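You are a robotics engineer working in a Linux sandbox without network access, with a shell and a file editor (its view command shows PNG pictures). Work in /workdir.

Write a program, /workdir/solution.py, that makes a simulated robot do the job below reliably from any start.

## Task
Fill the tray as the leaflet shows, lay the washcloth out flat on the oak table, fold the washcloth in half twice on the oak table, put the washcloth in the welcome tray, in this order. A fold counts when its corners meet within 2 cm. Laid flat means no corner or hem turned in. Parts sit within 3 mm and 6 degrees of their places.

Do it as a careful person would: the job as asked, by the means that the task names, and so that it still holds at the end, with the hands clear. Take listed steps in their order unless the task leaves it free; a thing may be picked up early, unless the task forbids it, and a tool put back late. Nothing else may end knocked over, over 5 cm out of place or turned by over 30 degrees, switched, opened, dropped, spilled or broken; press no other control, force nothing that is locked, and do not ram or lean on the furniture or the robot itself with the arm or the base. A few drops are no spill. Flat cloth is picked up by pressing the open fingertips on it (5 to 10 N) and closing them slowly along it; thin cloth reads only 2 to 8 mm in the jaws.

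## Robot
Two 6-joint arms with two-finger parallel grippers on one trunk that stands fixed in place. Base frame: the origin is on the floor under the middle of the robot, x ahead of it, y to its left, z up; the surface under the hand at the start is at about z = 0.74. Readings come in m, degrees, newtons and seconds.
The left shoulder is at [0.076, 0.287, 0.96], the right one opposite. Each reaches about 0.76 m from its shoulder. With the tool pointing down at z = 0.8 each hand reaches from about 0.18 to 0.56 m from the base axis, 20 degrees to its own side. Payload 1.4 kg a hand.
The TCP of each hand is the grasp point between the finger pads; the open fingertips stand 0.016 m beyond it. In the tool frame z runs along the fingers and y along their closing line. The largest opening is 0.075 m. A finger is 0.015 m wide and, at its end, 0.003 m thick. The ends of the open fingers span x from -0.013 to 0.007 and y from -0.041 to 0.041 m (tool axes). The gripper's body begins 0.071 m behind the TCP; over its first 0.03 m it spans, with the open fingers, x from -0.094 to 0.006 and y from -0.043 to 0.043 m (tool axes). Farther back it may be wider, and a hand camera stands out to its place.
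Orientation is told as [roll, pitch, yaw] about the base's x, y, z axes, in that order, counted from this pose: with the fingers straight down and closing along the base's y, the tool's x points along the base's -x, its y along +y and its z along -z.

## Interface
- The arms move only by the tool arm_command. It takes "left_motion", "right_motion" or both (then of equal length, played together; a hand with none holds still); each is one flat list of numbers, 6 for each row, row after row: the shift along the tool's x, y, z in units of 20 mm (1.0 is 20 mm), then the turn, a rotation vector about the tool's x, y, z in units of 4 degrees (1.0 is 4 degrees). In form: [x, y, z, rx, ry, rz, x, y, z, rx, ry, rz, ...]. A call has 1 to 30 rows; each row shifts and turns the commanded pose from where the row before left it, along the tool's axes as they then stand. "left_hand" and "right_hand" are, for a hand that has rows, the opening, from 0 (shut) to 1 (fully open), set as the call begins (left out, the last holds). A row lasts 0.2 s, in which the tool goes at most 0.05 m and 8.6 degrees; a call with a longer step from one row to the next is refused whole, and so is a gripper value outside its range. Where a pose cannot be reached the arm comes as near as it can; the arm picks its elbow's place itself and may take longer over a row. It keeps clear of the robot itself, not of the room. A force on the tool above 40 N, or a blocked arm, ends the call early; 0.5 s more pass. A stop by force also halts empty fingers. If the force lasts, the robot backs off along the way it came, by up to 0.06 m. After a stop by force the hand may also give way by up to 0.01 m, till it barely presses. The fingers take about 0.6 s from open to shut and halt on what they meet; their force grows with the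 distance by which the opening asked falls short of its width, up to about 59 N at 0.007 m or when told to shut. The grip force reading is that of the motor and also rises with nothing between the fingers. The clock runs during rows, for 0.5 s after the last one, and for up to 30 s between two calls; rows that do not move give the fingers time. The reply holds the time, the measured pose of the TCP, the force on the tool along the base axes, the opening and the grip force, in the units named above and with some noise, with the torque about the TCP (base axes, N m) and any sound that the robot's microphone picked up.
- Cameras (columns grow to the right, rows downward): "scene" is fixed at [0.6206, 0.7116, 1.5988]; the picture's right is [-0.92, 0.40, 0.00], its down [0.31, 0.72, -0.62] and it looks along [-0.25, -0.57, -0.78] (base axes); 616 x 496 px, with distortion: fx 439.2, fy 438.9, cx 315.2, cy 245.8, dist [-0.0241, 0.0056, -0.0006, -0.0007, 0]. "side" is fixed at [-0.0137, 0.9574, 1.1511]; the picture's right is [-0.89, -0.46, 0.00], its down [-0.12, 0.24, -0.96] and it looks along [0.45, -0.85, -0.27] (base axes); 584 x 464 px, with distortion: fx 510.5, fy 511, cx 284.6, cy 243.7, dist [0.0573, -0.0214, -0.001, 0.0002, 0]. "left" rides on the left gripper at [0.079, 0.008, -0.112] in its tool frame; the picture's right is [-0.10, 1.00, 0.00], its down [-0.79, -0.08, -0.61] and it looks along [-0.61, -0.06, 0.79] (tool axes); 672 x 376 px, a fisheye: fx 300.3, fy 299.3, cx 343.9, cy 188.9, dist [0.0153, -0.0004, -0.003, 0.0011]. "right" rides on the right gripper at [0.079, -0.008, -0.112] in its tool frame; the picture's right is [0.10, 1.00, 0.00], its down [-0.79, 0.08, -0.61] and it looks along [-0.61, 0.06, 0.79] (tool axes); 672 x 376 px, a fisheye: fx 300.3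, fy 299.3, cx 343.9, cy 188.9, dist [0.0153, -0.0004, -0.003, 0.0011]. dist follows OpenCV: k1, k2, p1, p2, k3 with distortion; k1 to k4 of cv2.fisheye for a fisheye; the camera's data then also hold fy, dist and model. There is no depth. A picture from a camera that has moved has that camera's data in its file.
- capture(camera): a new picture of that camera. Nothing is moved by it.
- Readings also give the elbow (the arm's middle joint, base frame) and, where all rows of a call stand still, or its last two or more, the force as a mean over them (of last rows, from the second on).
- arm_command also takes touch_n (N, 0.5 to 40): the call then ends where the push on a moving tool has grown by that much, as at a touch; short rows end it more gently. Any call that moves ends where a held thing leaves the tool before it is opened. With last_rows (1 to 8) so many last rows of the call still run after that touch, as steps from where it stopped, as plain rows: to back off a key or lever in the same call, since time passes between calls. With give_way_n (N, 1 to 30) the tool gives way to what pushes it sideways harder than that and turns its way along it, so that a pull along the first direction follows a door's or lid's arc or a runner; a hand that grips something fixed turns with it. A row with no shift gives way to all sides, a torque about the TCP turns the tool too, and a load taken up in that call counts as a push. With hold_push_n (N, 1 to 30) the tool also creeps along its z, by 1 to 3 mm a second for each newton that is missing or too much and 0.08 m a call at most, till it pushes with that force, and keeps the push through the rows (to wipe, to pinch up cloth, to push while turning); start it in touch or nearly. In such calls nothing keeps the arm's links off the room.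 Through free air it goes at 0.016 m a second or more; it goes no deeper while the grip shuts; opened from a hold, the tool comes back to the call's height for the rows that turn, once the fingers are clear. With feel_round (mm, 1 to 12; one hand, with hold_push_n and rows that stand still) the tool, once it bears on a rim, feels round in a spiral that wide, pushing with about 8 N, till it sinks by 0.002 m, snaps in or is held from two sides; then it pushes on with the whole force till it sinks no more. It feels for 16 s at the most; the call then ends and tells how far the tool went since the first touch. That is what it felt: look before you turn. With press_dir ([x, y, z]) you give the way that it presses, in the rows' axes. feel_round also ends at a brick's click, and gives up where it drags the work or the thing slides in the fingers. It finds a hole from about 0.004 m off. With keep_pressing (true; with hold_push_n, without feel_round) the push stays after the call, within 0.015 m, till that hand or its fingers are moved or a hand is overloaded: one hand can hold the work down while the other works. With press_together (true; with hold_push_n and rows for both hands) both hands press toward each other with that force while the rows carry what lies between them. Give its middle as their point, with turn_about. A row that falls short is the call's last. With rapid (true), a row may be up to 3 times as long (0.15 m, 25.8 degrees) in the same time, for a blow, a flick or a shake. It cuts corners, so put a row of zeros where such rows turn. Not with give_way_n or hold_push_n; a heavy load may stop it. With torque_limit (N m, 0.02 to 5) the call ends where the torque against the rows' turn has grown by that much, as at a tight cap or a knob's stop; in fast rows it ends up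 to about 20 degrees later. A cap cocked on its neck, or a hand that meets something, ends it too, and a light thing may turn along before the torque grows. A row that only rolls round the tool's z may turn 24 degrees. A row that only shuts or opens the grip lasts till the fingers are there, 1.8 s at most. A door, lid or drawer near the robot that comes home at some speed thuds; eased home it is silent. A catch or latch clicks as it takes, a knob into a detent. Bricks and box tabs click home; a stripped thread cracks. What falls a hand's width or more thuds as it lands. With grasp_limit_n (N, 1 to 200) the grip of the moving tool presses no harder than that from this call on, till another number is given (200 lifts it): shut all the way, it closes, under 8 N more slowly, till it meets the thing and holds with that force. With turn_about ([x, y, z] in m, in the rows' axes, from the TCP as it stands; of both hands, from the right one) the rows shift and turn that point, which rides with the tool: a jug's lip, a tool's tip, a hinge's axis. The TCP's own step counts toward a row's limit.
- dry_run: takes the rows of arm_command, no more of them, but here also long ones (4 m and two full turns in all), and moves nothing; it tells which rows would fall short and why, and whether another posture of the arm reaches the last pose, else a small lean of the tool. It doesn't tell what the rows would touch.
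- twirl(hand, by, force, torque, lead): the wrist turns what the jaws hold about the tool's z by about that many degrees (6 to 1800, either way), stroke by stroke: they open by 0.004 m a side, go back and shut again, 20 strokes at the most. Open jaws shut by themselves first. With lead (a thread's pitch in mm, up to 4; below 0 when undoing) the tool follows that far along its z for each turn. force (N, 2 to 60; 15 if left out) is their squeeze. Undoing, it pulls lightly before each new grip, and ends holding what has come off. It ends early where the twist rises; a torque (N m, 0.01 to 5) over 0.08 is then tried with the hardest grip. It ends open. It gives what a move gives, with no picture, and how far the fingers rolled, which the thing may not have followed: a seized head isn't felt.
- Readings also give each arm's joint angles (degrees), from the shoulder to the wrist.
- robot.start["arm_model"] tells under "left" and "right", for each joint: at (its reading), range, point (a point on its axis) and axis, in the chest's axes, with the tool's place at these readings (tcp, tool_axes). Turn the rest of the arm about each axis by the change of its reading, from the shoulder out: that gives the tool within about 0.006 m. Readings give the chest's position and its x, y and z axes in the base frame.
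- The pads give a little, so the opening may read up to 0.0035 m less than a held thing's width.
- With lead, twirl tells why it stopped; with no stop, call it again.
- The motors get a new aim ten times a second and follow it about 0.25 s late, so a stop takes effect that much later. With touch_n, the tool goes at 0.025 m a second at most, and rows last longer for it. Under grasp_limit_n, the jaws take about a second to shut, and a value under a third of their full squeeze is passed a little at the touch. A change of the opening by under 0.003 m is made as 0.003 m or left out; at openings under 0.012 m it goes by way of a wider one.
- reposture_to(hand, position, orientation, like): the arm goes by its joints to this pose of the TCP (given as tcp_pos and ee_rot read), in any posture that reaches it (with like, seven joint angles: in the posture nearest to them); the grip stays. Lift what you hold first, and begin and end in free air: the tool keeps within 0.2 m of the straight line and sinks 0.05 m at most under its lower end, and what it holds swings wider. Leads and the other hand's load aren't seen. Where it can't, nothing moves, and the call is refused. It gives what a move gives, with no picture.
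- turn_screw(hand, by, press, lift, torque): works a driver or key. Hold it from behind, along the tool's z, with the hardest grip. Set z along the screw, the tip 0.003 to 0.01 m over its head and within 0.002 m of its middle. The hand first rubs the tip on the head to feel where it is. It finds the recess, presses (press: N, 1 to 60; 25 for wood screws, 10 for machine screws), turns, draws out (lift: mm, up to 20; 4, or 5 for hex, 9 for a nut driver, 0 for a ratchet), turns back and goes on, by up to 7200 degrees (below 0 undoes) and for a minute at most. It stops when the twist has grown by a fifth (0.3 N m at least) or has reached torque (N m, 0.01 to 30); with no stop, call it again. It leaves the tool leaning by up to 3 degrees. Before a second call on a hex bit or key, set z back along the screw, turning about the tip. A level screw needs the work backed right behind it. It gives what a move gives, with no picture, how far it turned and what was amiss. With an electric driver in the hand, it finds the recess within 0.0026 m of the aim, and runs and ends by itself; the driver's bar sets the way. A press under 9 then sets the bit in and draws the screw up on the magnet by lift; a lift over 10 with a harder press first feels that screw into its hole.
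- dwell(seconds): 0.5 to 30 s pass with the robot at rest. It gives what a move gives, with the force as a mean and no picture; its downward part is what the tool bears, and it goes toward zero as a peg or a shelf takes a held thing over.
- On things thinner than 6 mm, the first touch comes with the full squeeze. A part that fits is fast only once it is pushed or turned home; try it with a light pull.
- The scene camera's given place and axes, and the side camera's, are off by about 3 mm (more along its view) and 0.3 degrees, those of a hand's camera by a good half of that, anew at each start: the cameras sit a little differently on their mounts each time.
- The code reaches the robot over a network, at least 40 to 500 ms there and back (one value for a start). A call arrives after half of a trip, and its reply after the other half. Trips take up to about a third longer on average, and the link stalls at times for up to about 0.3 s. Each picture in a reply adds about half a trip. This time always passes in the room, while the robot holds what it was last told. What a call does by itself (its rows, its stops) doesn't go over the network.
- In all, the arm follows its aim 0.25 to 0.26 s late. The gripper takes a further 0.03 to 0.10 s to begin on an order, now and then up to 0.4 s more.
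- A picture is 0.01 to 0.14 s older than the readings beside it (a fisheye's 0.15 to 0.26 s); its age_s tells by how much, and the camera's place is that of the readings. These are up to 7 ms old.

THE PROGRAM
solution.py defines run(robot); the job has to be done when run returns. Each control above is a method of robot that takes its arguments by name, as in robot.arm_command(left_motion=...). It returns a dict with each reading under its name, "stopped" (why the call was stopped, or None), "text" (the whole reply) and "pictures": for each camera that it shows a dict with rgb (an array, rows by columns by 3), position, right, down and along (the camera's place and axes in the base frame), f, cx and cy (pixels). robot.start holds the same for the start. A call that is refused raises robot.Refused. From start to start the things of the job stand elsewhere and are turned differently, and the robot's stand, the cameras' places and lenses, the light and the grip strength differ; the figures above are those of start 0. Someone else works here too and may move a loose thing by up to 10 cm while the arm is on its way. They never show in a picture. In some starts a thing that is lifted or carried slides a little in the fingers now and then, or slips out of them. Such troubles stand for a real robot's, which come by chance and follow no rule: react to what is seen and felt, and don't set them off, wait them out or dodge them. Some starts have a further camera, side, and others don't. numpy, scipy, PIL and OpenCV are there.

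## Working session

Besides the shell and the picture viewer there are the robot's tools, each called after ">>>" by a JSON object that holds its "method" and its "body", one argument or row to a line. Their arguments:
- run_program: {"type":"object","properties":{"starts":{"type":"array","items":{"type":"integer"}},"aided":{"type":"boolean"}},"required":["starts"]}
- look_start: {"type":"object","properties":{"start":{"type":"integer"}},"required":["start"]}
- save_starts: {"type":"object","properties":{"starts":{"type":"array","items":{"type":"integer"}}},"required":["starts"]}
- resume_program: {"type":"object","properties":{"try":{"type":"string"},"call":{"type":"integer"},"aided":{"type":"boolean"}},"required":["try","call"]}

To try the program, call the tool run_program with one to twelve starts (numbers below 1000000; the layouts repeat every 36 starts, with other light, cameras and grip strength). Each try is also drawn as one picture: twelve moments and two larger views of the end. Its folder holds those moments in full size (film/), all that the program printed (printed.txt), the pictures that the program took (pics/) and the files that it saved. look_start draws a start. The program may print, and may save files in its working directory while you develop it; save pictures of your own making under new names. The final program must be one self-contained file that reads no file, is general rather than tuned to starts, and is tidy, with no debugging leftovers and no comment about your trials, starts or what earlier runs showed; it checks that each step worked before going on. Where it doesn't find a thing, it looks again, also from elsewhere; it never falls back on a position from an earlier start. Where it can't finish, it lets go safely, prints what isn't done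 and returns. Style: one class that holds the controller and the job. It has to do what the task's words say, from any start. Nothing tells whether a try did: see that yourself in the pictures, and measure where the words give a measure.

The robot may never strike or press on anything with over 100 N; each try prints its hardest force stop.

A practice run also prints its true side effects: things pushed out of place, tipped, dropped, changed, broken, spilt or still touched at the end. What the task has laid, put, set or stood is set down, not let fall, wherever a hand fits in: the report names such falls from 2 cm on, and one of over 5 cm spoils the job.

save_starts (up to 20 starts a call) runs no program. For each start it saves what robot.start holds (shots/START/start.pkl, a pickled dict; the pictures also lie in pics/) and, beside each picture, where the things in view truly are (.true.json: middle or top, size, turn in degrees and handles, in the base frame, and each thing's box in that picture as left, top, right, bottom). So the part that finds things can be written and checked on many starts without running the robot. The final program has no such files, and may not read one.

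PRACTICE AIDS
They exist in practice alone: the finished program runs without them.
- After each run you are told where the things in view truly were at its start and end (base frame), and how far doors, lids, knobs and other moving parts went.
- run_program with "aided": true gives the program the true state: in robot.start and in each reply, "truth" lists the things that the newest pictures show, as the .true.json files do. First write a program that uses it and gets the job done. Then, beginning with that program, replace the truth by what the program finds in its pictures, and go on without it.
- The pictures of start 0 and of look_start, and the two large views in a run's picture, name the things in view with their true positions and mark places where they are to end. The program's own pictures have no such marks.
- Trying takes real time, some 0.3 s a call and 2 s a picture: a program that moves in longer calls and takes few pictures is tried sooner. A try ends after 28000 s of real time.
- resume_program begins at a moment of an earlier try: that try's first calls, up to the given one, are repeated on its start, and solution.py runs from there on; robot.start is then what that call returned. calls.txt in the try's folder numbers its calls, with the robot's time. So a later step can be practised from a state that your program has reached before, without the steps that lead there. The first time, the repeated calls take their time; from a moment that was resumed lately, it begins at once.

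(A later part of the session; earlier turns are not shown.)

```bash
cd /workdir/dev; sed -n 243,327p src/h_cloth.py; cat src/i_job.py
```

```text
            points, tools = ({hand: self.goal(hand)[k] for hand in holding} for k in (0, 1))
            middle = np.mean(list(points.values()), 0)
            shift = spot(np.clip(middle - self.site, -0.08, 0.08) + self.site - middle, 0) * (middle[2] > TABLE + 0.1)
            for share in (1, 0):
                ends = {hand: spot(point + shift, self.floor(point + shift) + 0.012 + share * (point[2] - TABLE - 0.02)) for hand, point in points.items()}
                poses = self.abreast(ends, tools) if len(holding) == 2 else {hand: self.by_tips(hand, ends[hand], tools[hand]) for hand in holding}
                self.glide({hand: [pose] for hand, pose in poses.items()}, 0.02, stray=1)
            self.let_go(holding, 0.06)

    def span(self, pose):
        """Distance between the two hands' fingertips, as they stand or as commanded."""
        left, right = (place + TIP * tool[:, 2] for place, tool in map(pose, HANDS))
        return size(left - right)

    # ------------------------------------------------------------------ laying the cloth out

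    def plan_spread(self, one, two):
        """The easiest way to take a hem by its two corners and bring it square before the robot; None if there is none."""
        chord, plans = heading(two["point"] - one["point"]), []
        for hands, way in ((HANDS, -1), (HANDS[::-1], 1)):
            swing, options = wrap(90 * way - chord), {}
            if abs(swing) > 110:
                continue
            for hand, tip, diagonal in zip(hands, (one, two), (45, 135)):
                options[hand] = self.pinches(hand, tip["point"] + 0.022 * toward(tip["inward"]), tip["inward"] + 90, 0.06, range(-60, 61, 15))
                out = heading(self.site + [way * 0.13, -0.125 * self.arm[hand]["side"], 0] - self.arm[hand]["base"])
                for option in options[hand]:
                    off = option["yaw"] + swing + wrap(chord + diagonal - tip["inward"]) - out
                    option.update(tip=tip, end=out + np.clip(off, -80, 80), cost=option["cost"] + max(abs(off) - 80, 0) / 15)
            grips = self.pair(options, 0.06)
            if grips:
                plans.append(dict(grips=grips, way=way, cost=sum(grip["cost"] for grip in grips.values()) + abs(swing) / 90 + 3 * (way > 0)))
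        return min(plans, key=lambda plan: plan["cost"], default=None)

    def spread(self, grips, way, **_):
        """Lift the cloth by two corners, pull the hem between them straight, and lay the cloth out while drawing it along."""
        for hand, view in self.hover(grips, 0.06).items():
            grips[hand]["point"] = self.tip_again(view, grips[hand]["tip"])
        self.pinch(grips)
        first, line = (grips["left"]["point"] + grips["right"]["point"]) / 2, spot(grips["left"]["point"] - grips["right"]["point"], 0)

        def poses(stations):
            """Paths through stations (middle, gap, share of the turn)."""
            path = [self.abreast(
                {hand: middle - self.arm[hand]["side"] * gap / 2 * toward(90 + (1 - share) * wrap(heading(line) - 90)) for hand in HANDS},
                {hand: facing(grip["yaw"] + share * (grip["end"] - grip["yaw"]), -10) for hand, grip in grips.items()})
                for middle, gap, share in stations]
            return {hand: [station[hand] for station in path] for hand in HANDS}

        top, gap = np.array([0.38, self.site[1], TABLE + 0.33]), min(size(line), 0.22)
        self.haul(poses([(spot(first + share * (top - first), TABLE + height), size(line) + share * (gap - size(line)), share)
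                         for share, height in ((0, 0.07), (0.3, 0.16), (0.65, 0.25), (1, 0.33))]))
        while gap < 0.42 and self.span(self.goal) - self.span(self.pose) < 0.012:
            gap += 0.02
            self.haul(poses([(top, gap, 1)]), 0.01, rest=1)
        gap = self.span(self.pose) + 0.003
        self.say("taut", gap)
        run = 0.357 if way < 0 else min(0.357, self.site[0] - 0.07)
        stations = [(self.site + [way * (0.124 - share * run), 0, height], gap, 1) for share, height in (
            (1, 0.31), (0.93, 0.275), (0.735, 0.215), (0.37, 0.115), (0.09, 0.04), (0, 0.008))]
        self.haul(poses(stations[:1]), 0.02, rest=4)
        self.haul(poses(stations[1:]))
        self.let_go(HANDS, 0.06)

    def smooth(self, corners, ends):
        """Stroke two corners of the open cloth outward, so that its hems straighten; False if the hands cannot."""
        outs = {hand: unit(corners[k] - corners.mean(0)) for hand, k in zip(HANDS, ends)}
        grips = self.pair({hand: self.pinches(hand, corners[k], 0, 0.012, range(-90, 90, 15)) for hand, k in zip(HANDS, ends)}, 0.012)
        if grips:
            for hand, grip in grips.items():
                grip["point"] = grip["point"] - 0.024 * outs[hand]
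            self.hover(grips, 0.012)
            tracks = {}
            for hand, (place, tool) in self.press(grips, 0.004, 4).items():
                postures = self.joints_for(hand, place + np.outer((0.005, 0.01, 0.015, 0.02, 0.025, 0.025), outs[hand]), np.array([tool] * 6))
                tracks[hand] = np.array([self.bearing(hand, q, -4 * UP) for q in postures] + [postures[-1]])
            self.play(tracks)
            self.let_go(HANDS, 0.025)
        return bool(grips)

    def drag(self, point, across, stations, height=0.004):
        """Pinch the cloth with one hand and draw it through stations; False if no hand can."""
        grips = [grip for hand in HANDS for grip in self.pinches(hand, point, across, 0.06, range(-75, 76, 15))[:1]]
        if grips:
            grip = min(grips, key=lambda grip: grip["cost"] + 8 * size((np.array(stations) - self.arm[grip["hand"]]["base"])[:, :2]).max())

    # ------------------------------------------------------------------ the job

    def see_block(self):
        """The flower block as it now stands; None if it is nowhere to be seen."""
        if "block" in self.things:
            view = self.observe(HANDS, self.patch(self.middle("block"), 0.05), 0.25, 20)
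            if view and self.track(view, "block"):
                return self.things["block"]
        with contextlib.suppress(RuntimeError):
            self.search("block")
        return self.things.get("block")

    def move_block(self, places, axes):
        """See to it that the flower block stands on one of these spots, turned as given."""
        for _ in range(self.patience // 2 if len(places) else 0):
            block = self.see_block()
            if block is None:
                break
            turned = min((block["axes"] @ turn(k * np.pi / 2 * UP) for k in range(4)), key=lambda option: size(twist(option @ axes.T)))
            self.note("block", block["place"], turned)
            self.say("block", (block["place"] - places[size(places - block["place"]).argmin()]) * 1000, np.degrees(twist(turned @ axes.T)[2]))
            if size(places - block["place"]).min() < 0.025 and size(twist(turned @ axes.T)) < np.radians(15):
                return
            plan = self.plan("block", [(place, axes, 0) for place in places])
            if plan is None:
                break
            with self.attempt(self.recover):
                if self.take(plan):
                    self.set_down(plan)
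        raise RuntimeError("the flower block is not where it should be")

    def set_block_aside(self):
        """Take the flower block to a free spot by the tray, having noted where it belongs."""
        self.home = self.home or self.things["block"]
        spots = self.tray_points([[0.21, 0.04, 0], [0.21, -0.04, 0], [0.1, -0.165, 0], [0, -0.165, 0], [-0.1, -0.165, 0]])
        self.move_block(spots[self.gap(spots, ["block"]) > 0.045], self.home["axes"])

    def unblock(self, name):
        """Set the flower block aside, once only, if it stands close by a part; False if it does not."""
        if self.home or not self.see_block() or size((self.middle("block") - self.middle(name))[:2]) > 0.09:
            return False
        self.set_block_aside()
        return True

    def clear_site(self):
        """Note where the flower block stands, and set it aside if the cloth needs its place."""
        block = self.see_block()
        self.home = self.home or block
        if block and block["place"][0] - self.site[0] < CLOTH / 2 + 0.033 and abs(block["place"][1] - self.site[1]) < CLOTH / 2 + 0.06:
            self.set_block_aside()

    def tidy_up(self):
        """Put the flower block back, see that the tray is still filled, and take the hands away."""
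        try:
            if self.home:
                self.move_block(self.home["place"][None], self.home["axes"])
        finally:
            self.check_tray()
            for hand in HANDS:
                self.park(hand)

    def work(self):
        """Do the steps in their order; after one that fails, let go and tell what is left."""
        steps = [("filling the tray", self.fill_tray), ("making room for the washcloth", self.clear_site),
                 ("flattening and folding the washcloth", self.fold_twice), ("putting it in the tray", self.stow), ("tidying up", self.tidy_up)]
        for k, (_, step) in enumerate(steps):
            try:
                step()
            except RuntimeError as trouble:
                with contextlib.suppress(RuntimeError):
                    self.recover() if self.load or k < 2 else self.abandon_cloth()
                print(f"Stopped, as {trouble}. Not done:", ", ".join(name for name, _ in steps[k:]))
                return
        print("The tray is filled and holds the folded washcloth.")


def run(robot):
    Housekeeper(robot).work()
```

```bash
cd /workdir/dev; cat src/a_head.py src/b_arm.py
```

```text
"""Fill the welcome tray as its leaflet shows, then flatten, fold and stow the washcloth."""
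import contextlib
import itertools

import cv2
import numpy as np
from scipy import ndimage, optimize
from scipy.spatial.transform import Rotation

HANDS = ("left", "right")
OTHER = {"left": "right", "right": "left"}
JOINTS = [0, 1, 3, 4, 5, 6]          # the six real joints among the seven readings
STIFFNESS = np.array([80.0, 80, 80, 10, 10, 10])  # of the joints, N m per radian
RUN_UP = np.radians([1, 1.6, 1.8, -3.4, 1, 1])     # how far they all turn on the last stretch to an exact pose
UP = np.array([0.0, 0.0, 1.0])
TABLE = 0.74                         # height of the table top
CLUTTER = 0.085                      # nothing loose on it stands higher
JAW = 0.075                          # largest opening
PLATE = (0.16, 0.433, 0.861)         # front, half width and top of the plate that carries the arms
TIP = 0.016                          # fingertips beyond the TCP
RELEASE = 0.004                      # how far each finger opens to let a part go
VASE_HEIGHT = 0.048
GLOSS = 0.002                        # by how much the vase's mirroring wall makes it seem farther in the jaws
CLOTH = 0.297                        # side of the washcloth
STEP = 0.002                         # fineness of its outlines
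MARKED = 0.5                         # how much a mark stands out from its rim at the least, as a logarithm
SURE, FAIR = 0.5, 0.3                # how well an outline has to match when found and when followed

# The tray, in its own frame: origin under its middle, x toward the row of holes.
TRAY_HALF = (0.150, 0.105)
TRAY_TOP = 0.022
BAY = (-0.047, 0.0965, 0.0987)       # x of the middle, half sizes
BAY_FLOOR = 0.006
RECESS = (0.0746, 0.0169, 0.0267)
HOLE_X, HOLE_R = 0.122, 0.0151
HOLE_Y = (0.0700, 0.0231, -0.0238, -0.0701)

# What an arm's readings may be off by: joint zeros, give under gravity, play, base and hand offsets.
FLAW_MEAN = np.r_[np.zeros(6), 0.001, 0.0003, 0.012, 0.012, 0.002, 0.001, 0, 0, -0.005, 0, -0.014, np.zeros(6)]
FLAW_SPREAD = np.r_[0.015, 0.015, 0.015, 0.045, 0.035, 0.04, 0.0003, 0.0005, 0.006, 0.006, 0.002, 0.001,
                    0.012, 0.005, 0.004, 0.005, 0.007, 0.0015, 0.0015, 0.002, 0.003, 0.003, 0.003]

# The hand's shape in its tool frame: points on a finger (y from its pad) and balls (x, y, z, radius).
FINGER = np.array([[0, 0, 0.016], [0, 0.003, 0.016], [0.007, 0.004, 0.009], [-0.013, 0.003, 0.007], [0.008, 0, -0.005],
                   [0.008, 0.007, -0.02], [-0.012, 0.006, -0.01], [-0.033, 0.005, -0.02], [-0.033, 0, -0.02],
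                   [0.009, 0.016, -0.043], [-0.02, 0.01, -0.04], [-0.05, 0.008, -0.043], [0.01, 0.026, -0.066],
                   [-0.03, 0.02, -0.066], [-0.07, 0.015, -0.066]])
BALLS = np.array([[x, y, -0.089, 0.02] for x in (-0.076, -0.044, -0.012) for y in (-0.025, 0, 0.025)]
                 + [[-0.044, 0, -0.13, 0.035], [-0.044, 0, -0.17, 0.042], [0.01, 0, -0.125, 0.012],
                    [0.045, 0, -0.125, 0.012], [0.09, 0, -0.122, 0.025]])
GUARD = 0.004 + np.repeat([0, 0.027, 0.01, 0, -0.008], [30, 9, 2, 3, 5])  # what the robot keeps between these and its body


def turn(vector):
    """Rotation matrix (or matrices) of a rotation vector in radians."""
    return Rotation.from_rotvec(vector).as_matrix()


def twist(matrix):
    """Rotation vector of a rotation matrix."""
    return Rotation.from_matrix(matrix).as_rotvec()


def facing(yaw, pitch=0.0, roll=0.0):
    """Tool axes for angles in degrees; a pitch below zero points the fingers forward."""
    angles = np.stack(np.broadcast_arrays(roll, pitch, yaw), -1)
    return Rotation.from_euler("xyz", angles, degrees=True).as_matrix() * [-1, 1, -1]


def unit(vector):
    vector = np.asarray(vector, float)
    return vector / (np.linalg.norm(vector, axis=-1, keepdims=True) + 1e-12)


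def size(vector):
    return np.linalg.norm(vector, axis=-1)


def heading(vector):
    """Direction of a vector in the table's plane, in degrees."""
    return np.degrees(np.arctan2(vector[1], vector[0]))


def toward(degrees):
    """Level unit vector of a heading."""
    angle = np.radians(degrees)
    return np.stack([np.cos(angle), np.sin(angle), 0 * angle], -1)


def wrap(degrees, period=360):
    return (degrees + period / 2) % period - period / 2


def spot(xy, z):
    return np.array([xy[0], xy[1], z])


def ramp(value, low, high):
    return np.clip((value - low) / (high - low), 0, 1)


def enclosed(outline):
    """Area inside a level outline, above zero if it runs counterclockwise."""
    x, y = outline[:, 0], outline[:, 1]
    return (x @ np.roll(y, -1) - y @ np.roll(x, -1)) / 2


def shape(profile, balls, grip, square=False, crown=None, mark=None):
    """A mesh of stacked rings from rows (z, half length, half width, tinted up to the next row), all in mm.

    balls cover the part; grip is the height at which it is held; crown is the radius and the heights of an
    untinted head that may hide the rest; mark is the height and radius of a round spot on top, and the tint it lacks.
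    """
    rows = np.concatenate([np.linspace(a, [*b[:3], a[3]], int(size(np.subtract(a, b)[:3]) / 6) + 1, endpoint=False)
                           for a, b in zip(profile, profile[1:])] + [profile[-1:]])
    circle = toward(np.arange(32) * 11.25)
    ring = np.clip(circle * 2 ** 0.5, -1, 1) if square else circle
    mesh = ring * rows[:, None, [1, 2, 0]] + rows[:, :1, None] * UP
    head = None if crown is None else np.concatenate([circle * crown[0] + z * UP for z in crown[1:]]) / 1000
    return dict(mesh=mesh / 1000, tinted=rows[:-1, 3] > 0, balls=np.array(balls) / 1000, grip=grip / 1000,
                crown=head, square=square, mark=mark and (mark[0] / 1000, mark[1] / 1000, mark[2]))


FLASK = shape([(0, 0, 0, 1), (0, 14.5, 14.5, 1), (0.6, 15, 15, 1), (22.4, 15, 15, 0), (47, 15, 15, 1), (56, 15, 15, 1),
               (61, 12.8, 12.8, 1), (64, 9.5, 9.5, 0)],
              [(0, 0, 12, 15), (0, 0, 30, 15), (0, 0, 48, 15), (0, 0, 69, 10)], 48, crown=(9.5, 64, 78))
VASE = shape([(0, 0, 0, 1), (0, 12.5, 12.5, 1), (2.5, 15, 15, 1), (48, 15, 15, 1), (48, 0, 0, 1)],
             [(0, 0, 12, 15), (0, 0, 34, 15)], 37, mark=(48, 4.8, 2))
FLOWER = shape([(0, 0, 0, 1), (0, 2.5, 2.5, 1), (51, 2.5, 2.5, 1), (54, 5.5, 5.5, 1), (62, 5.5, 5.5, 0)],
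               [(0, 0, 5, 4), (0, 0, 20, 4), (0, 0, 35, 4), (0, 0, 60, 20)], 64, crown=(18, 62, 66), mark=(64.5, 3.1, 1))
SOAP = shape([(0, 0, 0, 1), (0, 23.5, 13.5, 1), (2.5, 25.7, 15.7, 1), (21.5, 25.7, 15.7, 1), (24, 23.5, 13.5, 1), (24, 0, 0, 1)],
             [(-11, 0, 8, 18), (11, 0, 8, 18)], 17, square=True)
BLOCK = shape([(0, 0, 0, 1), (0, 22, 22, 1), (28, 22, 22, 1), (28, 0, 0, 1)],
              [(x, y, 14, 14) for x in (-10, 10) for y in (-10, 10)], 20, square=True, mark=(28, 3, 2))

# Each part with the mix of redness, blueness and brightness that sets it off, and its seat in the tray.
PARTS = {
    "yellow flask": dict(FLASK, mix=(-0.5, -1, 0), seat=(HOLE_X, HOLE_Y[0], BAY_FLOOR), rim=TRAY_TOP),
    "pink flask": dict(FLASK, mix=(1, 1, 0), seat=(HOLE_X, HOLE_Y[1], BAY_FLOOR), rim=TRAY_TOP),
    "blue flask": dict(FLASK, mix=(-1, 0.6, -0.2), seat=(HOLE_X, HOLE_Y[2], BAY_FLOOR), rim=TRAY_TOP),
    "vase": dict(VASE, mix=(-0.8, 0, -0.6), seat=(HOLE_X, HOLE_Y[3], BAY_FLOOR), rim=TRAY_TOP),
    "flower": dict(FLOWER, mix=(-1, -0.4, 0), seat=(HOLE_X, HOLE_Y[3], BAY_FLOOR + 0.012), rim=BAY_FLOOR + VASE_HEIGHT),
    "soap": dict(SOAP, mix=(-1.5, -1, 0), seat=(RECESS[0], 0, 0.012), rim=TRAY_TOP),
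    "block": dict(BLOCK, mix=None),
}
ORDER = [name for name, part in PARTS.items() if "seat" in part]


class Housekeeper:
    """Controller of the two arms, their sight, and the job."""

    def __init__(self, robot):
        self.robot = robot
        self.now = robot.start
        self.arm = {h: self.read_arm(h) for h in HANDS}
        self.flaw = {h: FLAW_MEAN.copy() for h in HANDS}
        self.aim = {h: self.reading(h) for h in HANDS}
        self.mount = {h: self.read_mount(h) for h in HANDS}
        self.dice = np.random.default_rng(0)
        self.last_moved = None
        self.busy = set()
        self.shunned = {hand: [] for hand in HANDS}
        self.backdrop = 1.0
        self.tray = None
        self.sightings = []
        self.things = {}
        self.oak = {}
        self.seated = []
        self.load = None
        self.clues = []
        self.blind = []
        self.edge = self.site = self.home = None
        self.folded = False
        self.doubled = []
        self.patience = 12

    # ------------------------------------------------------------------ kinematics

    def read_arm(self, hand):
        """Link lengths and joint ranges from the robot's description of an arm."""
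        model = self.robot.start["arm_model"][hand]
        chest = np.array(self.robot.start["chest position"])
        at = np.radians(model["at"])[JOINTS]
        point = np.array(model["point"])[JOINTS] + chest
        roll_axis = unit(model["axis"][6])
        wrist = point[5] + roll_axis * ((point[4] - point[5]) @ roll_axis)
        forearm = point[3] - point[2]
        return dict(
            side=1 if hand == "right" else -1, range=np.radians(model["range"])[JOINTS],
            base=spot(point[0], point[1, 2]), lead=size(point[1, :2] - point[0, :2]),
            upper=size(point[2] - point[1]), fore=size(forearm), link=size(wrist - point[3]),
            kink=at[1] + at[2] - np.arctan2(size(forearm[:2]), forearm[2]),
            wrist=np.array(model["tool_axes"]) @ (wrist - chest - model["tcp"]))

    def read_mount(self, hand):
        """Place and axes of a hand's camera in its tool frame."""
        picture = self.robot.start["pictures"][hand]
        place, axes = self.reading(hand)
        return axes.T @ (picture["position"] - place), axes.T @ self.given_axes(picture)

    def reading(self, hand):
        roll, pitch, yaw = self.now[hand + "_ee_rot"]
        return np.array(self.now[hand + "_tcp_pos"]), facing(yaw, pitch, roll)

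    def chain(self, hand, q):
        """Tool place, tool axes and the points shoulder, elbow, forearm's end and wrist."""
        arm = self.arm[hand]
        q = np.moveaxis(np.asarray(q), -1, 0)[..., None]
        swing = np.degrees(arm["side"] * q[0, ..., 0])
        out, across = toward(swing), toward(swing + 90)
        slope = q[1] + q[2] + q[3]
        shoulder = arm["base"] + arm["lead"] * out
        elbow = shoulder + arm["upper"] * (np.sin(q[1]) * out + np.cos(q[1]) * UP)
        bend = q[1] + q[2] - arm["kink"]
        end = elbow + arm["fore"] * (np.sin(bend) * out + np.cos(bend) * UP)
        link = np.sin(slope) * out + np.cos(slope) * UP
        back = np.cos(slope) * out - np.sin(slope) * UP
        lean, roll = arm["side"] * (np.pi / 2 - q[4]), arm["side"] * q[5]
        beside = np.cos(lean) * across - np.sin(lean) * link
        axes = np.stack([np.cos(roll) * back + np.sin(roll) * beside, np.cos(roll) * beside - np.sin(roll) * back,
                         np.cos(lean) * link + np.sin(lean) * across], -1)
        wrist = end + arm["link"] * link
        return wrist - axes @ arm["wrist"], axes, (shoulder, elbow, end, wrist), (out, across, back)

    def solve(self, hand, place, axes):
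        """Joint angles for tool poses; the elbow is left straight where a pose is too far."""
        arm = self.arm[hand]
        reach = place + axes @ arm["wrist"] - arm["base"]
        swing = np.arctan2(reach[..., 1], reach[..., 0])
        out, across = toward(np.degrees(swing)), toward(np.degrees(swing) + 90)
        along = axes[..., 2]
        slope = np.arctan2((along * out).sum(-1), along[..., 2]) % (2 * np.pi)
        r = size(reach[..., :2]) - arm["lead"] - arm["link"] * np.sin(slope)
        z = reach[..., 2] - arm["link"] * np.cos(slope)
        upper, fore = arm["upper"], arm["fore"]
        bend = np.arccos(np.clip((r * r + z * z - upper ** 2 - fore ** 2) / (2 * upper * fore), -1, 1))
        lift = np.arctan2(r, z) - np.arctan2(fore * np.sin(bend), upper + fore * np.cos(bend))
        ahead = np.sin(slope)[..., None] * UP - np.cos(slope)[..., None] * out
        lean = np.arcsin(np.clip((along * across).sum(-1), -1, 1))
        roll = np.arctan2((axes[..., 1] * ahead).sum(-1), -(axes[..., 0] * ahead).sum(-1))
        side = arm["side"]
        return np.stack([side * swing, lift, bend + arm["kink"], slope - lift - bend - arm["kink"],
                         np.pi / 2 - side * lean, side * roll], -1)

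    def slack(self, hand, q):
        """Degrees to the nearest joint limit or to a straight elbow."""
        arm = self.arm[hand]
        room = np.minimum(q - arm["range"][:, 0], arm["range"][:, 1] - q).min(-1)
        return np.degrees(np.minimum(room, (q[..., 2] - arm["kink"] - 0.1) / 2))

    def within_range(self, hand, q):
        low, high = self.arm[hand]["range"].T
        return np.clip(q, np.maximum(low + 0.005, np.where(np.arange(6) == 2, self.arm[hand]["kink"] + 0.11, -9)), high - 0.005)

    def give(self, hand, q, flaw):
        """How far each joint truly stands from its reading."""
        place, axes, (shoulder, elbow, end, wrist), (out, across, back) = self.chain(hand, q)
        grip = place + axes @ [-0.035, 0, -0.1]
        masses = [(1.47, (shoulder + elbow) / 2), (0.98, (elbow + end) / 2), (0.87, (end + 3 * wrist) / 4), (0.75, grip)]
        load = [9.8 * sum(m * ((c - pivot) * out).sum(-1) for m, c in masses[k:])
                for k, pivot in enumerate((shoulder, elbow, end))]
        load.append(self.arm[hand]["side"] * (back * np.cross(grip - wrist, -7.35 * UP)).sum(-1))
        load = np.stack(load, -1)
        error = np.zeros(np.shape(q)) + flaw[:6]
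        error[..., 1:5] += flaw[6:10] * load
        error[..., 3:5] += flaw[10:12] * np.tanh(load[..., 2:] / 0.05)
        return error

    def true_pose(self, hand, q, flaw=None):
        """Where the tool truly is at these joint readings."""
        flaw = self.flaw[hand] if flaw is None else flaw
        place, axes = self.chain(hand, q + self.give(hand, q, flaw))[:2]
        base, tilt = self.arm[hand]["base"], turn([flaw[15], flaw[16], 0])
        return (place + axes @ flaw[17:20] - base) @ tilt.T + base + flaw[12:15], tilt @ axes @ turn(flaw[20:23])

    def joints_for(self, hand, place, axes):
        """Joint readings at which the tool truly has this pose."""
        flaw = self.flaw[hand]
        base, tilt = self.arm[hand]["base"], turn([flaw[15], flaw[16], 0])
        axes = tilt.T @ axes @ turn(flaw[20:23]).T
        q = self.solve(hand, (place - base - flaw[12:15]) @ tilt + base - axes @ flaw[17:20], axes)
        readings = q - self.give(hand, q - flaw[:6], flaw)
        straight = q[..., 2] < self.arm[hand]["kink"] + 0.02
        readings[..., 2] = np.where(straight, self.arm[hand]["kink"], readings[..., 2])
        return readings

    def joints(self, hand):
        return self.solve(hand, *self.reading(hand))

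    def pose(self, hand):
        """True pose of the tool now."""
        return self.true_pose(hand, self.joints(hand))

    def goal(self, hand):
        """True pose that the tool is commanded to."""
        return self.true_pose(hand, self.solve(hand, *self.aim[hand]))

    def width(self, hand):
        return self.now[hand + "_gripper_width"]

    # ------------------------------------------------------------------ motion

    @contextlib.contextmanager
    def attempt(self, remedy):
        """A piece of work after whose failure the remedy is applied, so that it can be tried again."""
        try:
            yield
        except RuntimeError as trouble:
            self.say("TROUBLE", trouble)
            for _ in range(2):
                with contextlib.suppress(RuntimeError):
                    return remedy()

    @staticmethod
    def strides(places, axes, step, degrees):
        """How many rows of this length and turn it takes from each pose to the next."""
        spins = np.degrees(size(twist(axes[1:] @ axes[:-1].transpose(0, 2, 1))))
        return np.maximum(size(np.diff(places, axis=0)) / step, spins / degrees)

    @staticmethod
    def resample(marks, stations, track, **options):
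        return np.stack([np.interp(marks, stations, column, **options) for column in track.T], 1)

    def play(self, tracks, grip=None, **options):
        """Run joint tracks of one or both hands as rows; returns why it stopped early, if it did."""
        count, strides, poses = max(len(track) for track in tracks.values()), [], {}
        tracks = {hand: np.vstack([self.solve(hand, *self.aim[hand]), track] + [track[-1]] * (count - len(track))) for hand, track in tracks.items()}
        for hand, track in tracks.items():
            self.last_moved = hand
            if self.slack(hand, track[-1]) < 0:
                raise RuntimeError(f"a pose is beyond the {hand} arm")
            strides.append(self.strides(*self.chain(hand, track)[:2], 0.046, 8))
        marks = np.concatenate([k + np.linspace(0, 1, int(stride) + 2)[1:] for k, stride in enumerate(np.max(strides, 0))])
        for hand, track in tracks.items():
            poses[hand] = list(zip(*self.chain(hand, self.resample(marks, np.arange(count + 1), track))[:2]))
        for hand, width in (grip or {}).items():
            options[hand + "_hand"] = float(np.clip(width / JAW, 0, 1))
        for first in range(0, len(marks), 30):
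            aim = dict(self.aim)
            for hand in tracks:
                rows = []
                for place, axes in poses[hand][first:first + 30]:
                    was, old = aim[hand]
                    rows += [*(old.T @ (place - was) / 0.02), *(np.degrees(twist(old.T @ axes)) / 4)]
                    aim[hand] = place, axes
                options[hand + "_motion"] = [round(float(value), 5) for value in rows]
            try:
                self.now, self.aim = self.robot.arm_command(**options), aim
            except self.robot.Refused as refusal:
                raise RuntimeError(f"a move was refused: {refusal}") from refusal
            why = self.now["stopped"] or next((text for key, text in self.now.items() if "out of reach" in key), None)
            for hand in tracks:
                if any(key.startswith(hand + " hand out of reach") for key in self.now):
                    self.shunned[hand].append(self.solve(hand, *self.aim[hand]))
                if why:
                    self.aim[hand] = self.reading(hand)
            if why:
                return why
        return None

    def lines(self, paths, step, stray):
        """Joint tracks that take one or both tools, in step, on straight lines through true poses, or within stray of them."""
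        was = {hand: self.goal(hand) for hand in paths}
        tracks = {hand: [] for hand in paths}
        for leg in zip(*paths.values()):
            shifts = {hand: (np.asarray(place, float) - was[hand][0], twist(was[hand][1].T @ (was[hand][1] if axes is None else axes)))
                      for hand, (place, axes) in zip(paths, leg)}
            count = max(max(size(shift) / step, np.degrees(size(spin)) / min(7.5, 400 * step)) for shift, spin in shifts.values())
            share = np.linspace(0, 1, int(count) + 2)[1:, None]
            for hand, (shift, spin) in shifts.items():
                places, turns = was[hand][0] + share * shift, was[hand][1] @ turn(share * spin)
                tracks[hand].append(self.within_range(hand, self.joints_for(hand, places, turns)))
                if size(self.true_pose(hand, tracks[hand][-1])[0] - places).max() > stray:
                    raise RuntimeError(f"a straight move is beyond the {hand} arm")
                was[hand] = places[-1], turns[-1]
        return {hand: np.concatenate(track) for hand, track in tracks.items()}

    def glide(self, paths, step=0.03, grip=None, rest=0, stray=0.012, **options):
        """Straight moves of one or both tools through lists of true poses."""
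        tracks = self.lines(paths, step, stray)
        for hand, track in tracks.items():
            tracks[hand] = np.concatenate([track] + [track[-1:]] * rest)
        return self.play(tracks, None if grip is None else dict.fromkeys(paths, grip), **options)

    def move(self, hand, place, axes=None, step=0.03, **options):
        return self.glide({hand: [(place, axes)]}, step, **options)

    def hold_still(self, hands, rows=1, width=None, **options):
        """Rows without a move, for the jaws or for pressing."""
        tracks = {hand: np.array([self.within_range(hand, self.solve(hand, *self.aim[hand]))] * rows) for hand in hands}
        return self.play(tracks, None if width is None else dict.fromkeys(hands, width), **options)

    def settle(self, hand, place, axes, within=0.0007, tries=5):
        """Shift the command until the tool is read to be at a place in spite of the joints' friction."""
        for _ in range(tries):
            miss = place - self.pose(hand)[0]
            if size(miss[:2]) < within and abs(miss[2]) < 2.5 * within:
                return
            aim = self.goal(hand)[0]
            if size(aim + miss - place) > 0.012:
                return
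            self.steer(hand, [(aim + 0.4 * miss, axes), (aim + 0.8 * miss, axes)])

    def steer(self, hand, path, step=0.03, **options):
        """Straight moves of one tool, which nothing is expected to stop."""
        why = self.glide({hand: path}, step, **options)
        if why:
            raise RuntimeError(f"the {hand} arm was stopped: {why}")
```

```bash
cd /workdir/dev; cat src/c_sight.py src/e_reach.py
```

```text
    # ------------------------------------------------------------------ cameras

    @staticmethod
    def given_axes(picture):
        return Rotation.from_matrix(np.array([picture["right"], picture["down"], picture["along"]]).T).as_matrix()

    def camera_pose(self, hand, place, axes):
        offset, facing_axes = self.mount[hand]
        return place + axes @ offset, axes @ facing_axes

    def view_of(self, camera, picture):
        """A picture with its camera's true pose and a mask of the pixels that show the room."""
        view = dict(picture, camera=camera, place=np.array(picture["position"]), axes=self.given_axes(picture))
        view["free"] = np.ones(picture["rgb"].shape[:2], bool)
        if camera in HANDS:
            offset, facing_axes = self.mount[camera]
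            tool_axes = view["axes"] @ facing_axes.T
            view["q"] = self.solve(camera, view["place"] - tool_axes @ offset, tool_axes)
            view["tool"] = self.true_pose(camera, view["q"])
            view["place"], view["axes"] = self.camera_pose(camera, *view["tool"])
            view["free"] = self.free_pixels(camera, view.setdefault("width", self.width(camera)))
        return view

    def look(self, camera):
        return self.view_of(camera, self.robot.capture(camera=camera)["pictures"][camera])

    def free_pixels(self, hand, width):
        """Pixels of a hand's camera that lie inside its lens circle and beside its gripper."""
        lens = self.robot.start["pictures"][hand]
        view = dict(lens, place=self.mount[hand][0], axes=self.mount[hand][1])
        free = np.zeros(lens["rgb"].shape[:2], np.uint8)
        cv2.circle(free, (int(lens["cx"]), int(lens["cy"])), 322, 1, -1)
        blade = np.array([[0.007, 0.004, 0.014], [0.009, 0.008, -0.02], [0.010, 0.026, -0.06], [0.010, 0.029, -0.072],
                          [-0.07, 0.02, -0.072], [-0.07, 0, -0.07], [-0.02, 0, 0], [-0.007, 0, 0.016], [0.005, 0, 0.017]])
        for side in (-1, 1):
            outline = self.project(view, (blade + [0, width / 2, 0]) * [1, side, 1])
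            cv2.fillPoly(free, [np.round(outline).astype(np.int32)], 0)
        cv2.rectangle(free, (150, 272), (550, free.shape[0]), 0, -1)
        return cv2.erode(free, np.ones((9, 9), np.uint8)) > 0

    @staticmethod
    def project(view, points):
        """Pixels of points in the room."""
        local = (np.asarray(points, float) - view["place"]) @ view["axes"]
        x, y, z, k = local[..., 0], local[..., 1], local[..., 2], view["dist"]
        if view["model"] == "fisheye":
            r = np.hypot(x, y) + 1e-12
            angle = np.arctan2(r, z)
            a2 = angle * angle
            scale = angle * (1 + a2 * (k[0] + a2 * (k[1] + a2 * (k[2] + a2 * k[3])))) / r
            x, y = x * scale, y * scale
        else:
            x, y = x / np.maximum(z, 1e-3), y / np.maximum(z, 1e-3)
            r2 = np.minimum(x * x + y * y, 2)
            scale = 1 + r2 * (k[0] + r2 * (k[1] + r2 * k[4]))
            x, y = (x * scale + 2 * k[2] * x * y + k[3] * (r2 + 2 * x * x),
                    y * scale + k[2] * (r2 + 2 * y * y) + 2 * k[3] * x * y)
        return np.stack([view["f"] * x + view["cx"], view["fy"] * y + view["cy"]], -1)

    @staticmethod
    def rays(view, pixels):
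        """Unit directions in the room of pixels."""
        flat = np.asarray(pixels, float).reshape(-1, 1, 2)
        lens = np.array([[view["f"], 0, view["cx"]], [0, view["fy"], view["cy"]], [0, 0, 1]])
        undo = cv2.fisheye.undistortPoints if view["model"] == "fisheye" else cv2.undistortPoints
        plane = undo(flat, lens, np.array(view["dist"], float))[:, 0]
        return (unit(np.c_[plane, np.ones(len(plane))]) @ view["axes"].T).reshape(np.shape(pixels)[:-1] + (3,))

    def on_level(self, view, pixels, z):
        """Points at height z that pixels show."""
        rays = self.rays(view, pixels)
        return view["place"] + rays * ((z - view["place"][2]) / np.minimum(rays[..., 2:], -1e-3))

    @staticmethod
    def sample(image, pixels):
        """Interpolated values of an image at pixels of any shape; zero outside it."""
        shape = pixels.shape[:-1]
        flat = pixels.reshape(-1, 2).astype(np.float32)
        grid = np.resize(flat, (-(-len(flat) // 1024), 1024, 2))
        values = cv2.remap(image.astype(np.float32, copy=False), grid, None, cv2.INTER_LINEAR)
        return values.reshape((-1,) + image.shape[2:])[:len(flat)].reshape(shape + image.shape[2:])

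    @staticmethod
    def clear(view, pixels):
        """Which of these pixels show the room."""
        limit = np.array(view["free"].shape[::-1]) - 1
        column, row = np.moveaxis(np.clip(np.round(pixels), 0, limit).astype(int), -1, 0)
        return view["free"][row, column] & ((pixels >= 0) & (pixels <= limit)).all(-1)

    @staticmethod
    def level_grid(low, high, z, cell):
        """Points of a level raster; the first index runs along x, the second along y."""
        x, y = np.meshgrid(np.arange(low[0], high[0], cell), np.arange(low[1], high[1], cell), indexing="ij")
        return np.stack([x, y, np.full_like(x, z)], -1)

    def tints(self, view):
        """Per pixel: redness, blueness and brightness, as logarithms relative to the oak."""
        if "tints" not in view:
            log = np.log(cv2.GaussianBlur(view["rgb"].astype(np.float32), (0, 0), 0.7) + 6)
            tints = np.dstack([log[..., 0] - log[..., 1], log[..., 2] - log[..., 1], log[..., 1]])
            pixels = self.project(view, self.level_grid((0.25, -0.45), (0.7, 0.6), TABLE, 0.01))
            found = self.sample(tints, pixels)[self.clear(view, pixels)]
            oak = found[(abs(found[:, 0] - 0.17) < 0.17) & (abs(found[:, 1] + 0.32) < 0.2) & (found[:, 2] > 4)]
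            known = self.oak.setdefault(view["camera"], [])
            if len(oak) > 100:
                known.append(np.median(oak[oak[:, 2] >= np.percentile(oak[:, 2], 40)], 0))
            view["tints"] = tints - np.median(known or [(0.17, -0.3, 5.2)], 0).astype(np.float32)
        return view["tints"]

    # ------------------------------------------------------------------ the tray, and the arms' flaws

    def tray_points(self, local, tray=None):
        """Points of the tray's frame in the room."""
        x, y, yaw = self.tray if tray is None else tray
        return np.asarray(local, float) @ turn([0, 0, yaw]).T + [x, y, TABLE]

    def tray_local(self, points):
        """Points of the room in the tray's frame."""
        return (points - self.tray_points([0, 0, 0])) @ turn([0, 0, self.tray[2]])

    @staticmethod
    def tray_edges():
        """Points on the edges of the tray's top, their directions off the top, and which are its outline."""
        points, normals, outer = [], [], []
        for (middle, half_x, half_y), sign, step in (((0, 0.1497, 0.1046), 1, 0.006), (BAY, -1, 0.006), (RECESS, -1, 0.004)):
            for nx, ny in ((1, 0), (-1, 0), (0, 1), (0, -1)):
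                run = half_y if nx else half_x
                for t in np.linspace(0.004 - run, run - 0.004, int(2 * run / step)):
                    points.append([middle + nx * half_x + abs(ny) * t, ny * half_y + abs(nx) * t, TRAY_TOP])
                    normals.append([sign * nx, sign * ny, 0])
                    outer.append(sign > 0)
        for y, out in itertools.product(HOLE_Y, toward(np.arange(24) * 15.0)):
            points.append(HOLE_R * out + [HOLE_X, y, TRAY_TOP])
            normals.append(-out)
            outer.append(False)
        return np.array(points), np.array(normals, float), np.array(outer)

    @staticmethod
    def slopes(view, blur):
        """Gradients of brightness and of redness, relative to the local level."""
        image = cv2.GaussianBlur(view["rgb"].astype(np.float32), (0, 0), blur)
        level = cv2.GaussianBlur(image, (0, 0), 6) + 8
        slope = np.stack([cv2.Sobel(image, cv2.CV_32F, 1, 0), cv2.Sobel(image, cv2.CV_32F, 0, 1)], -2) / (8 * level[..., None, :])
        return [slope @ np.float32(mix) * view["free"][..., None] for mix in ([0.4, 0.45, 0.15], [1.3, -1.7, -0.1])]

    def edge_pixels(self, view, points, normals, tangents):
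        """Pixels of edge points and the unit normals of those edges in the picture."""
        pixels = self.project(view, points)
        along = self.project(view, points + 1e-3 * tangents) - pixels
        across = unit(along[:, ::-1] * [1, -1])
        off = self.project(view, points + 1e-3 * normals) - pixels
        return pixels, across * np.sign((off * across).sum(1))[:, None]

    @staticmethod
    def peaks(response, offsets):
        """Offset and strength of the best ridge in each column; strength 0 where it lies at an end."""
        best = (response * np.exp(-0.5 * (offsets[:, None] / offsets[-1]) ** 2)).argmax(0)
        height = response[best, np.arange(response.shape[1])]
        weight = np.clip(response - 0.6 * height, 0, None) * (abs(offsets[:, None] - offsets[best]) <= 1.5)
        inside = (best > 0) & (best < len(offsets) - 1)
        return (weight * offsets[:, None]).sum(0) / (weight.sum(0) + 1e-9), height * inside

    def fit_to_tray(self, view, search=0.0, leeway=(0.015, 0.1)):
        """The camera pose under which the tray's edges match the picture, or None.

        search is how many degrees to hunt around first; leeway is the trust in the given pose (m, rad).
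        """
        local, normals, outer = self.tray_edges()
        points, normals = self.tray_points(local), normals @ turn([0, 0, self.tray[2]]).T
        tangents = np.cross(normals, UP)
        against_table = outer & (((view["place"] - points) * normals).sum(1) < 0.01)
        fit = dict(view)

        def response(slopes, pixels, across):
            bright, red = (-(self.sample(slope, pixels) * across).sum(-1) for slope in slopes)
            return np.where(against_table, red, bright)

        if search:
            slopes, best = self.slopes(view, 2.0), -np.inf
            angles = np.radians(np.arange(-search, search + 0.1, 0.5))
            for roll in np.radians(np.arange(-(search // 3), search // 3 + 1) * 2):
                trial = dict(view, axes=view["axes"] @ turn([0, 0, roll]))
                pixels, across = self.edge_pixels(trial, points, normals, tangents)
                du, dv = ((self.project(dict(trial, axes=trial["axes"] @ turn(d)), points) - pixels) / 0.01
                          for d in ([0.01, 0, 0], [0, 0.01, 0]))
                shifted = pixels + angles[:, None, None, None] * du + angles[:, None, None] * dv
                score = np.tanh(response(slopes, shifted, across) / 0.05).sum(-1)
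                if score.max() > best:
                    i, j = np.unravel_index(score.argmax(), score.shape)
                    best, fit["axes"] = score.max(), trial["axes"] @ turn([angles[i], angles[j], 0])
        slopes = self.slopes(view, 0.8)
        prior = np.diag(np.repeat(leeway, 3) ** -2.0)
        for reach in (7, 5, 4, 3, 2.5, 2, 2):
            pixels, across = self.edge_pixels(fit, points, normals, tangents)
            offsets = np.arange(-reach, reach + 0.01, 0.25)
            miss, strength = self.peaks(response(slopes, pixels + offsets[:, None, None] * across, across), offsets)
            seen = self.clear(view, pixels)
            usable = seen & (strength > 0.025)
            effect = np.stack([((self.project(dict(fit, place=fit["place"] + d[:3], axes=turn(d[3:]) @ fit["axes"]), points)
                                 - pixels) * across).sum(1) / 1e-4 for d in np.eye(6) * 1e-4], 1)
            drift = np.r_[fit["place"] - view["place"], twist(fit["axes"] @ view["axes"].T)]
            weight = usable * 2.0
            for _ in range(6):
                information = effect.T @ (effect * weight[:, None])
                change = np.linalg.solve(information + prior, effect.T @ (weight * miss) - prior @ drift)
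                rest = miss - effect @ change
                weight = 2 * usable / (1 + (4 * rest / reach) ** 2)
            fit["place"], fit["axes"] = fit["place"] + change[:3], turn(change[3:]) @ fit["axes"]
        fit["information"], fit["matched"], fit["seen"] = information, (usable & (abs(rest) < 1)).sum(), seen.sum()
        return fit if fit["matched"] > max(70, 0.45 * fit["seen"]) else None

    def spot_tray(self, view):
        """Rough x, y and yaw of the tray from its colour and its dark holes, or None."""
        cell = 0.005
        grid = self.level_grid((0.1, -0.65), (0.85, 0.35), TABLE + TRAY_TOP, cell)
        pixels = self.project(view, grid)
        red, blue, bright = np.moveaxis(self.sample(self.tints(view), pixels), -1, 0)
        seen = self.clear(view, pixels)
        teak = (red > 0.16) & (red < 0.62) & (blue < -0.03) & (bright > -1.7)
        oak = (abs(red) < 0.1) & (abs(blue) < 0.15) & (bright > -0.6)
        x, y = np.meshgrid(np.arange(-44, 45) * cell, np.arange(-44, 45) * cell, indexing="ij")
        best = (0.3, None)
        for yaw in np.radians(np.arange(-30, 31, 3)):
            beyond = np.maximum(abs(x * np.cos(yaw) + y * np.sin(yaw)) - TRAY_HALF[0], abs(y * np.cos(yaw) - x * np.sin(yaw)) - TRAY_HALF[1])
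            inside, ring = np.float32(beyond < 0), np.float32((beyond > 0.005) & (beyond < 0.035))
            score = (cv2.filter2D(np.float32(teak & seen) - np.float32(oak & seen), -1, inside / inside.sum())
                     + cv2.filter2D(np.float32(oak & seen) - np.float32(teak & seen), -1, 0.5 * ring / ring.sum()))
            if score.max() > best[0]:
                best = score.max(), np.r_[grid.reshape(-1, 3)[score.argmax(), :2], yaw]
        return best[1]

    def learn_from(self, view, search=0.0):
        """Fit a hand's picture to the tray and keep it for the calibration."""
        fit = self.fit_to_tray(view, search)
        if fit is not None:
            spread = 4 * np.linalg.inv(fit["information"] + np.eye(6)) + np.diag([0.0005] * 3 + [0.0012] * 3) ** 2
            frame = turn([0, 0, self.tray[2]])
            self.sightings.append(dict(
                hand=view["camera"], q=view["q"], place=frame.T @ (fit["place"] - self.tray_points([0, 0, 0])),
                axes=frame.T @ fit["axes"], weight=np.linalg.cholesky(np.linalg.inv(spread)).T))
        return fit

    def calibrate(self):
        """The flaws of both arms and the tray's pose that best explain all sightings of the tray."""
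        count = len(FLAW_MEAN)
        groups = {hand: {key: np.array([s[key] for s in self.sightings if s["hand"] == hand])
                         for key in ("q", "place", "axes", "weight")} for hand in HANDS}

        def residuals(x):
            parts = [x[3:]]
            for k, (hand, group) in enumerate(groups.items()):
                if len(group["q"]):
                    flaw = FLAW_MEAN + FLAW_SPREAD * x[3 + k * count:3 + (k + 1) * count]
                    place, axes = self.camera_pose(hand, *self.true_pose(hand, group["q"], flaw))
                    seen_axes = turn([0, 0, x[2]]) @ group["axes"]
                    miss = np.c_[self.tray_points(group["place"], x[:3]) - place, twist(seen_axes @ axes.transpose(0, 2, 1))]
                    parts.append((group["weight"] @ miss[..., None]).ravel())
            return np.concatenate(parts)

        start = np.concatenate([self.tray] + [(self.flaw[hand] - FLAW_MEAN) / FLAW_SPREAD for hand in HANDS])
        scale = np.r_[0.005, 0.005, 0.01, np.ones(2 * count)]
        x = optimize.least_squares(residuals, start, x_scale=scale, loss="soft_l1", f_scale=2.5, max_nfev=12).x
        self.tray = x[:3]
        for k, hand in enumerate(HANDS):
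            self.flaw[hand] = FLAW_MEAN + FLAW_SPREAD * x[3 + k * count:3 + (k + 1) * count]

    def eased(self, hand, place, axes, width=0.02, skip=("arm",)):
        """The least tilt of these tool axes with which a hand is comfortable at a place."""
        tilts = np.array([lean * toward(way) for lean in range(0, 76, 5) for way in range(0, 360, 30)])
        options = turn(np.radians(tilts)) @ axes
        q = self.joints_for(hand, np.asarray(place, float), options)
        room = self.room(hand, q, width, skip, low=True)
        cost = size(tilts) + 4 * np.clip(10 - self.slack(hand, q), 0, None) + 15 * ramp(room, 0.015, 0.005) + 1000 * (room < 0.005)
        return options[cost.argmin()]

    def bearing(self, hand, q, force):
        """Joint aims with which the tool, held up at these readings, pushes with this force."""
        tips = [place + TIP * axes[..., 2] for place, axes, *_ in (self.chain(hand, q), self.chain(hand, q + 1e-4 * np.eye(6)))]
        return q + (tips[1] - tips[0]) @ force / 1e-4 / STIFFNESS
```

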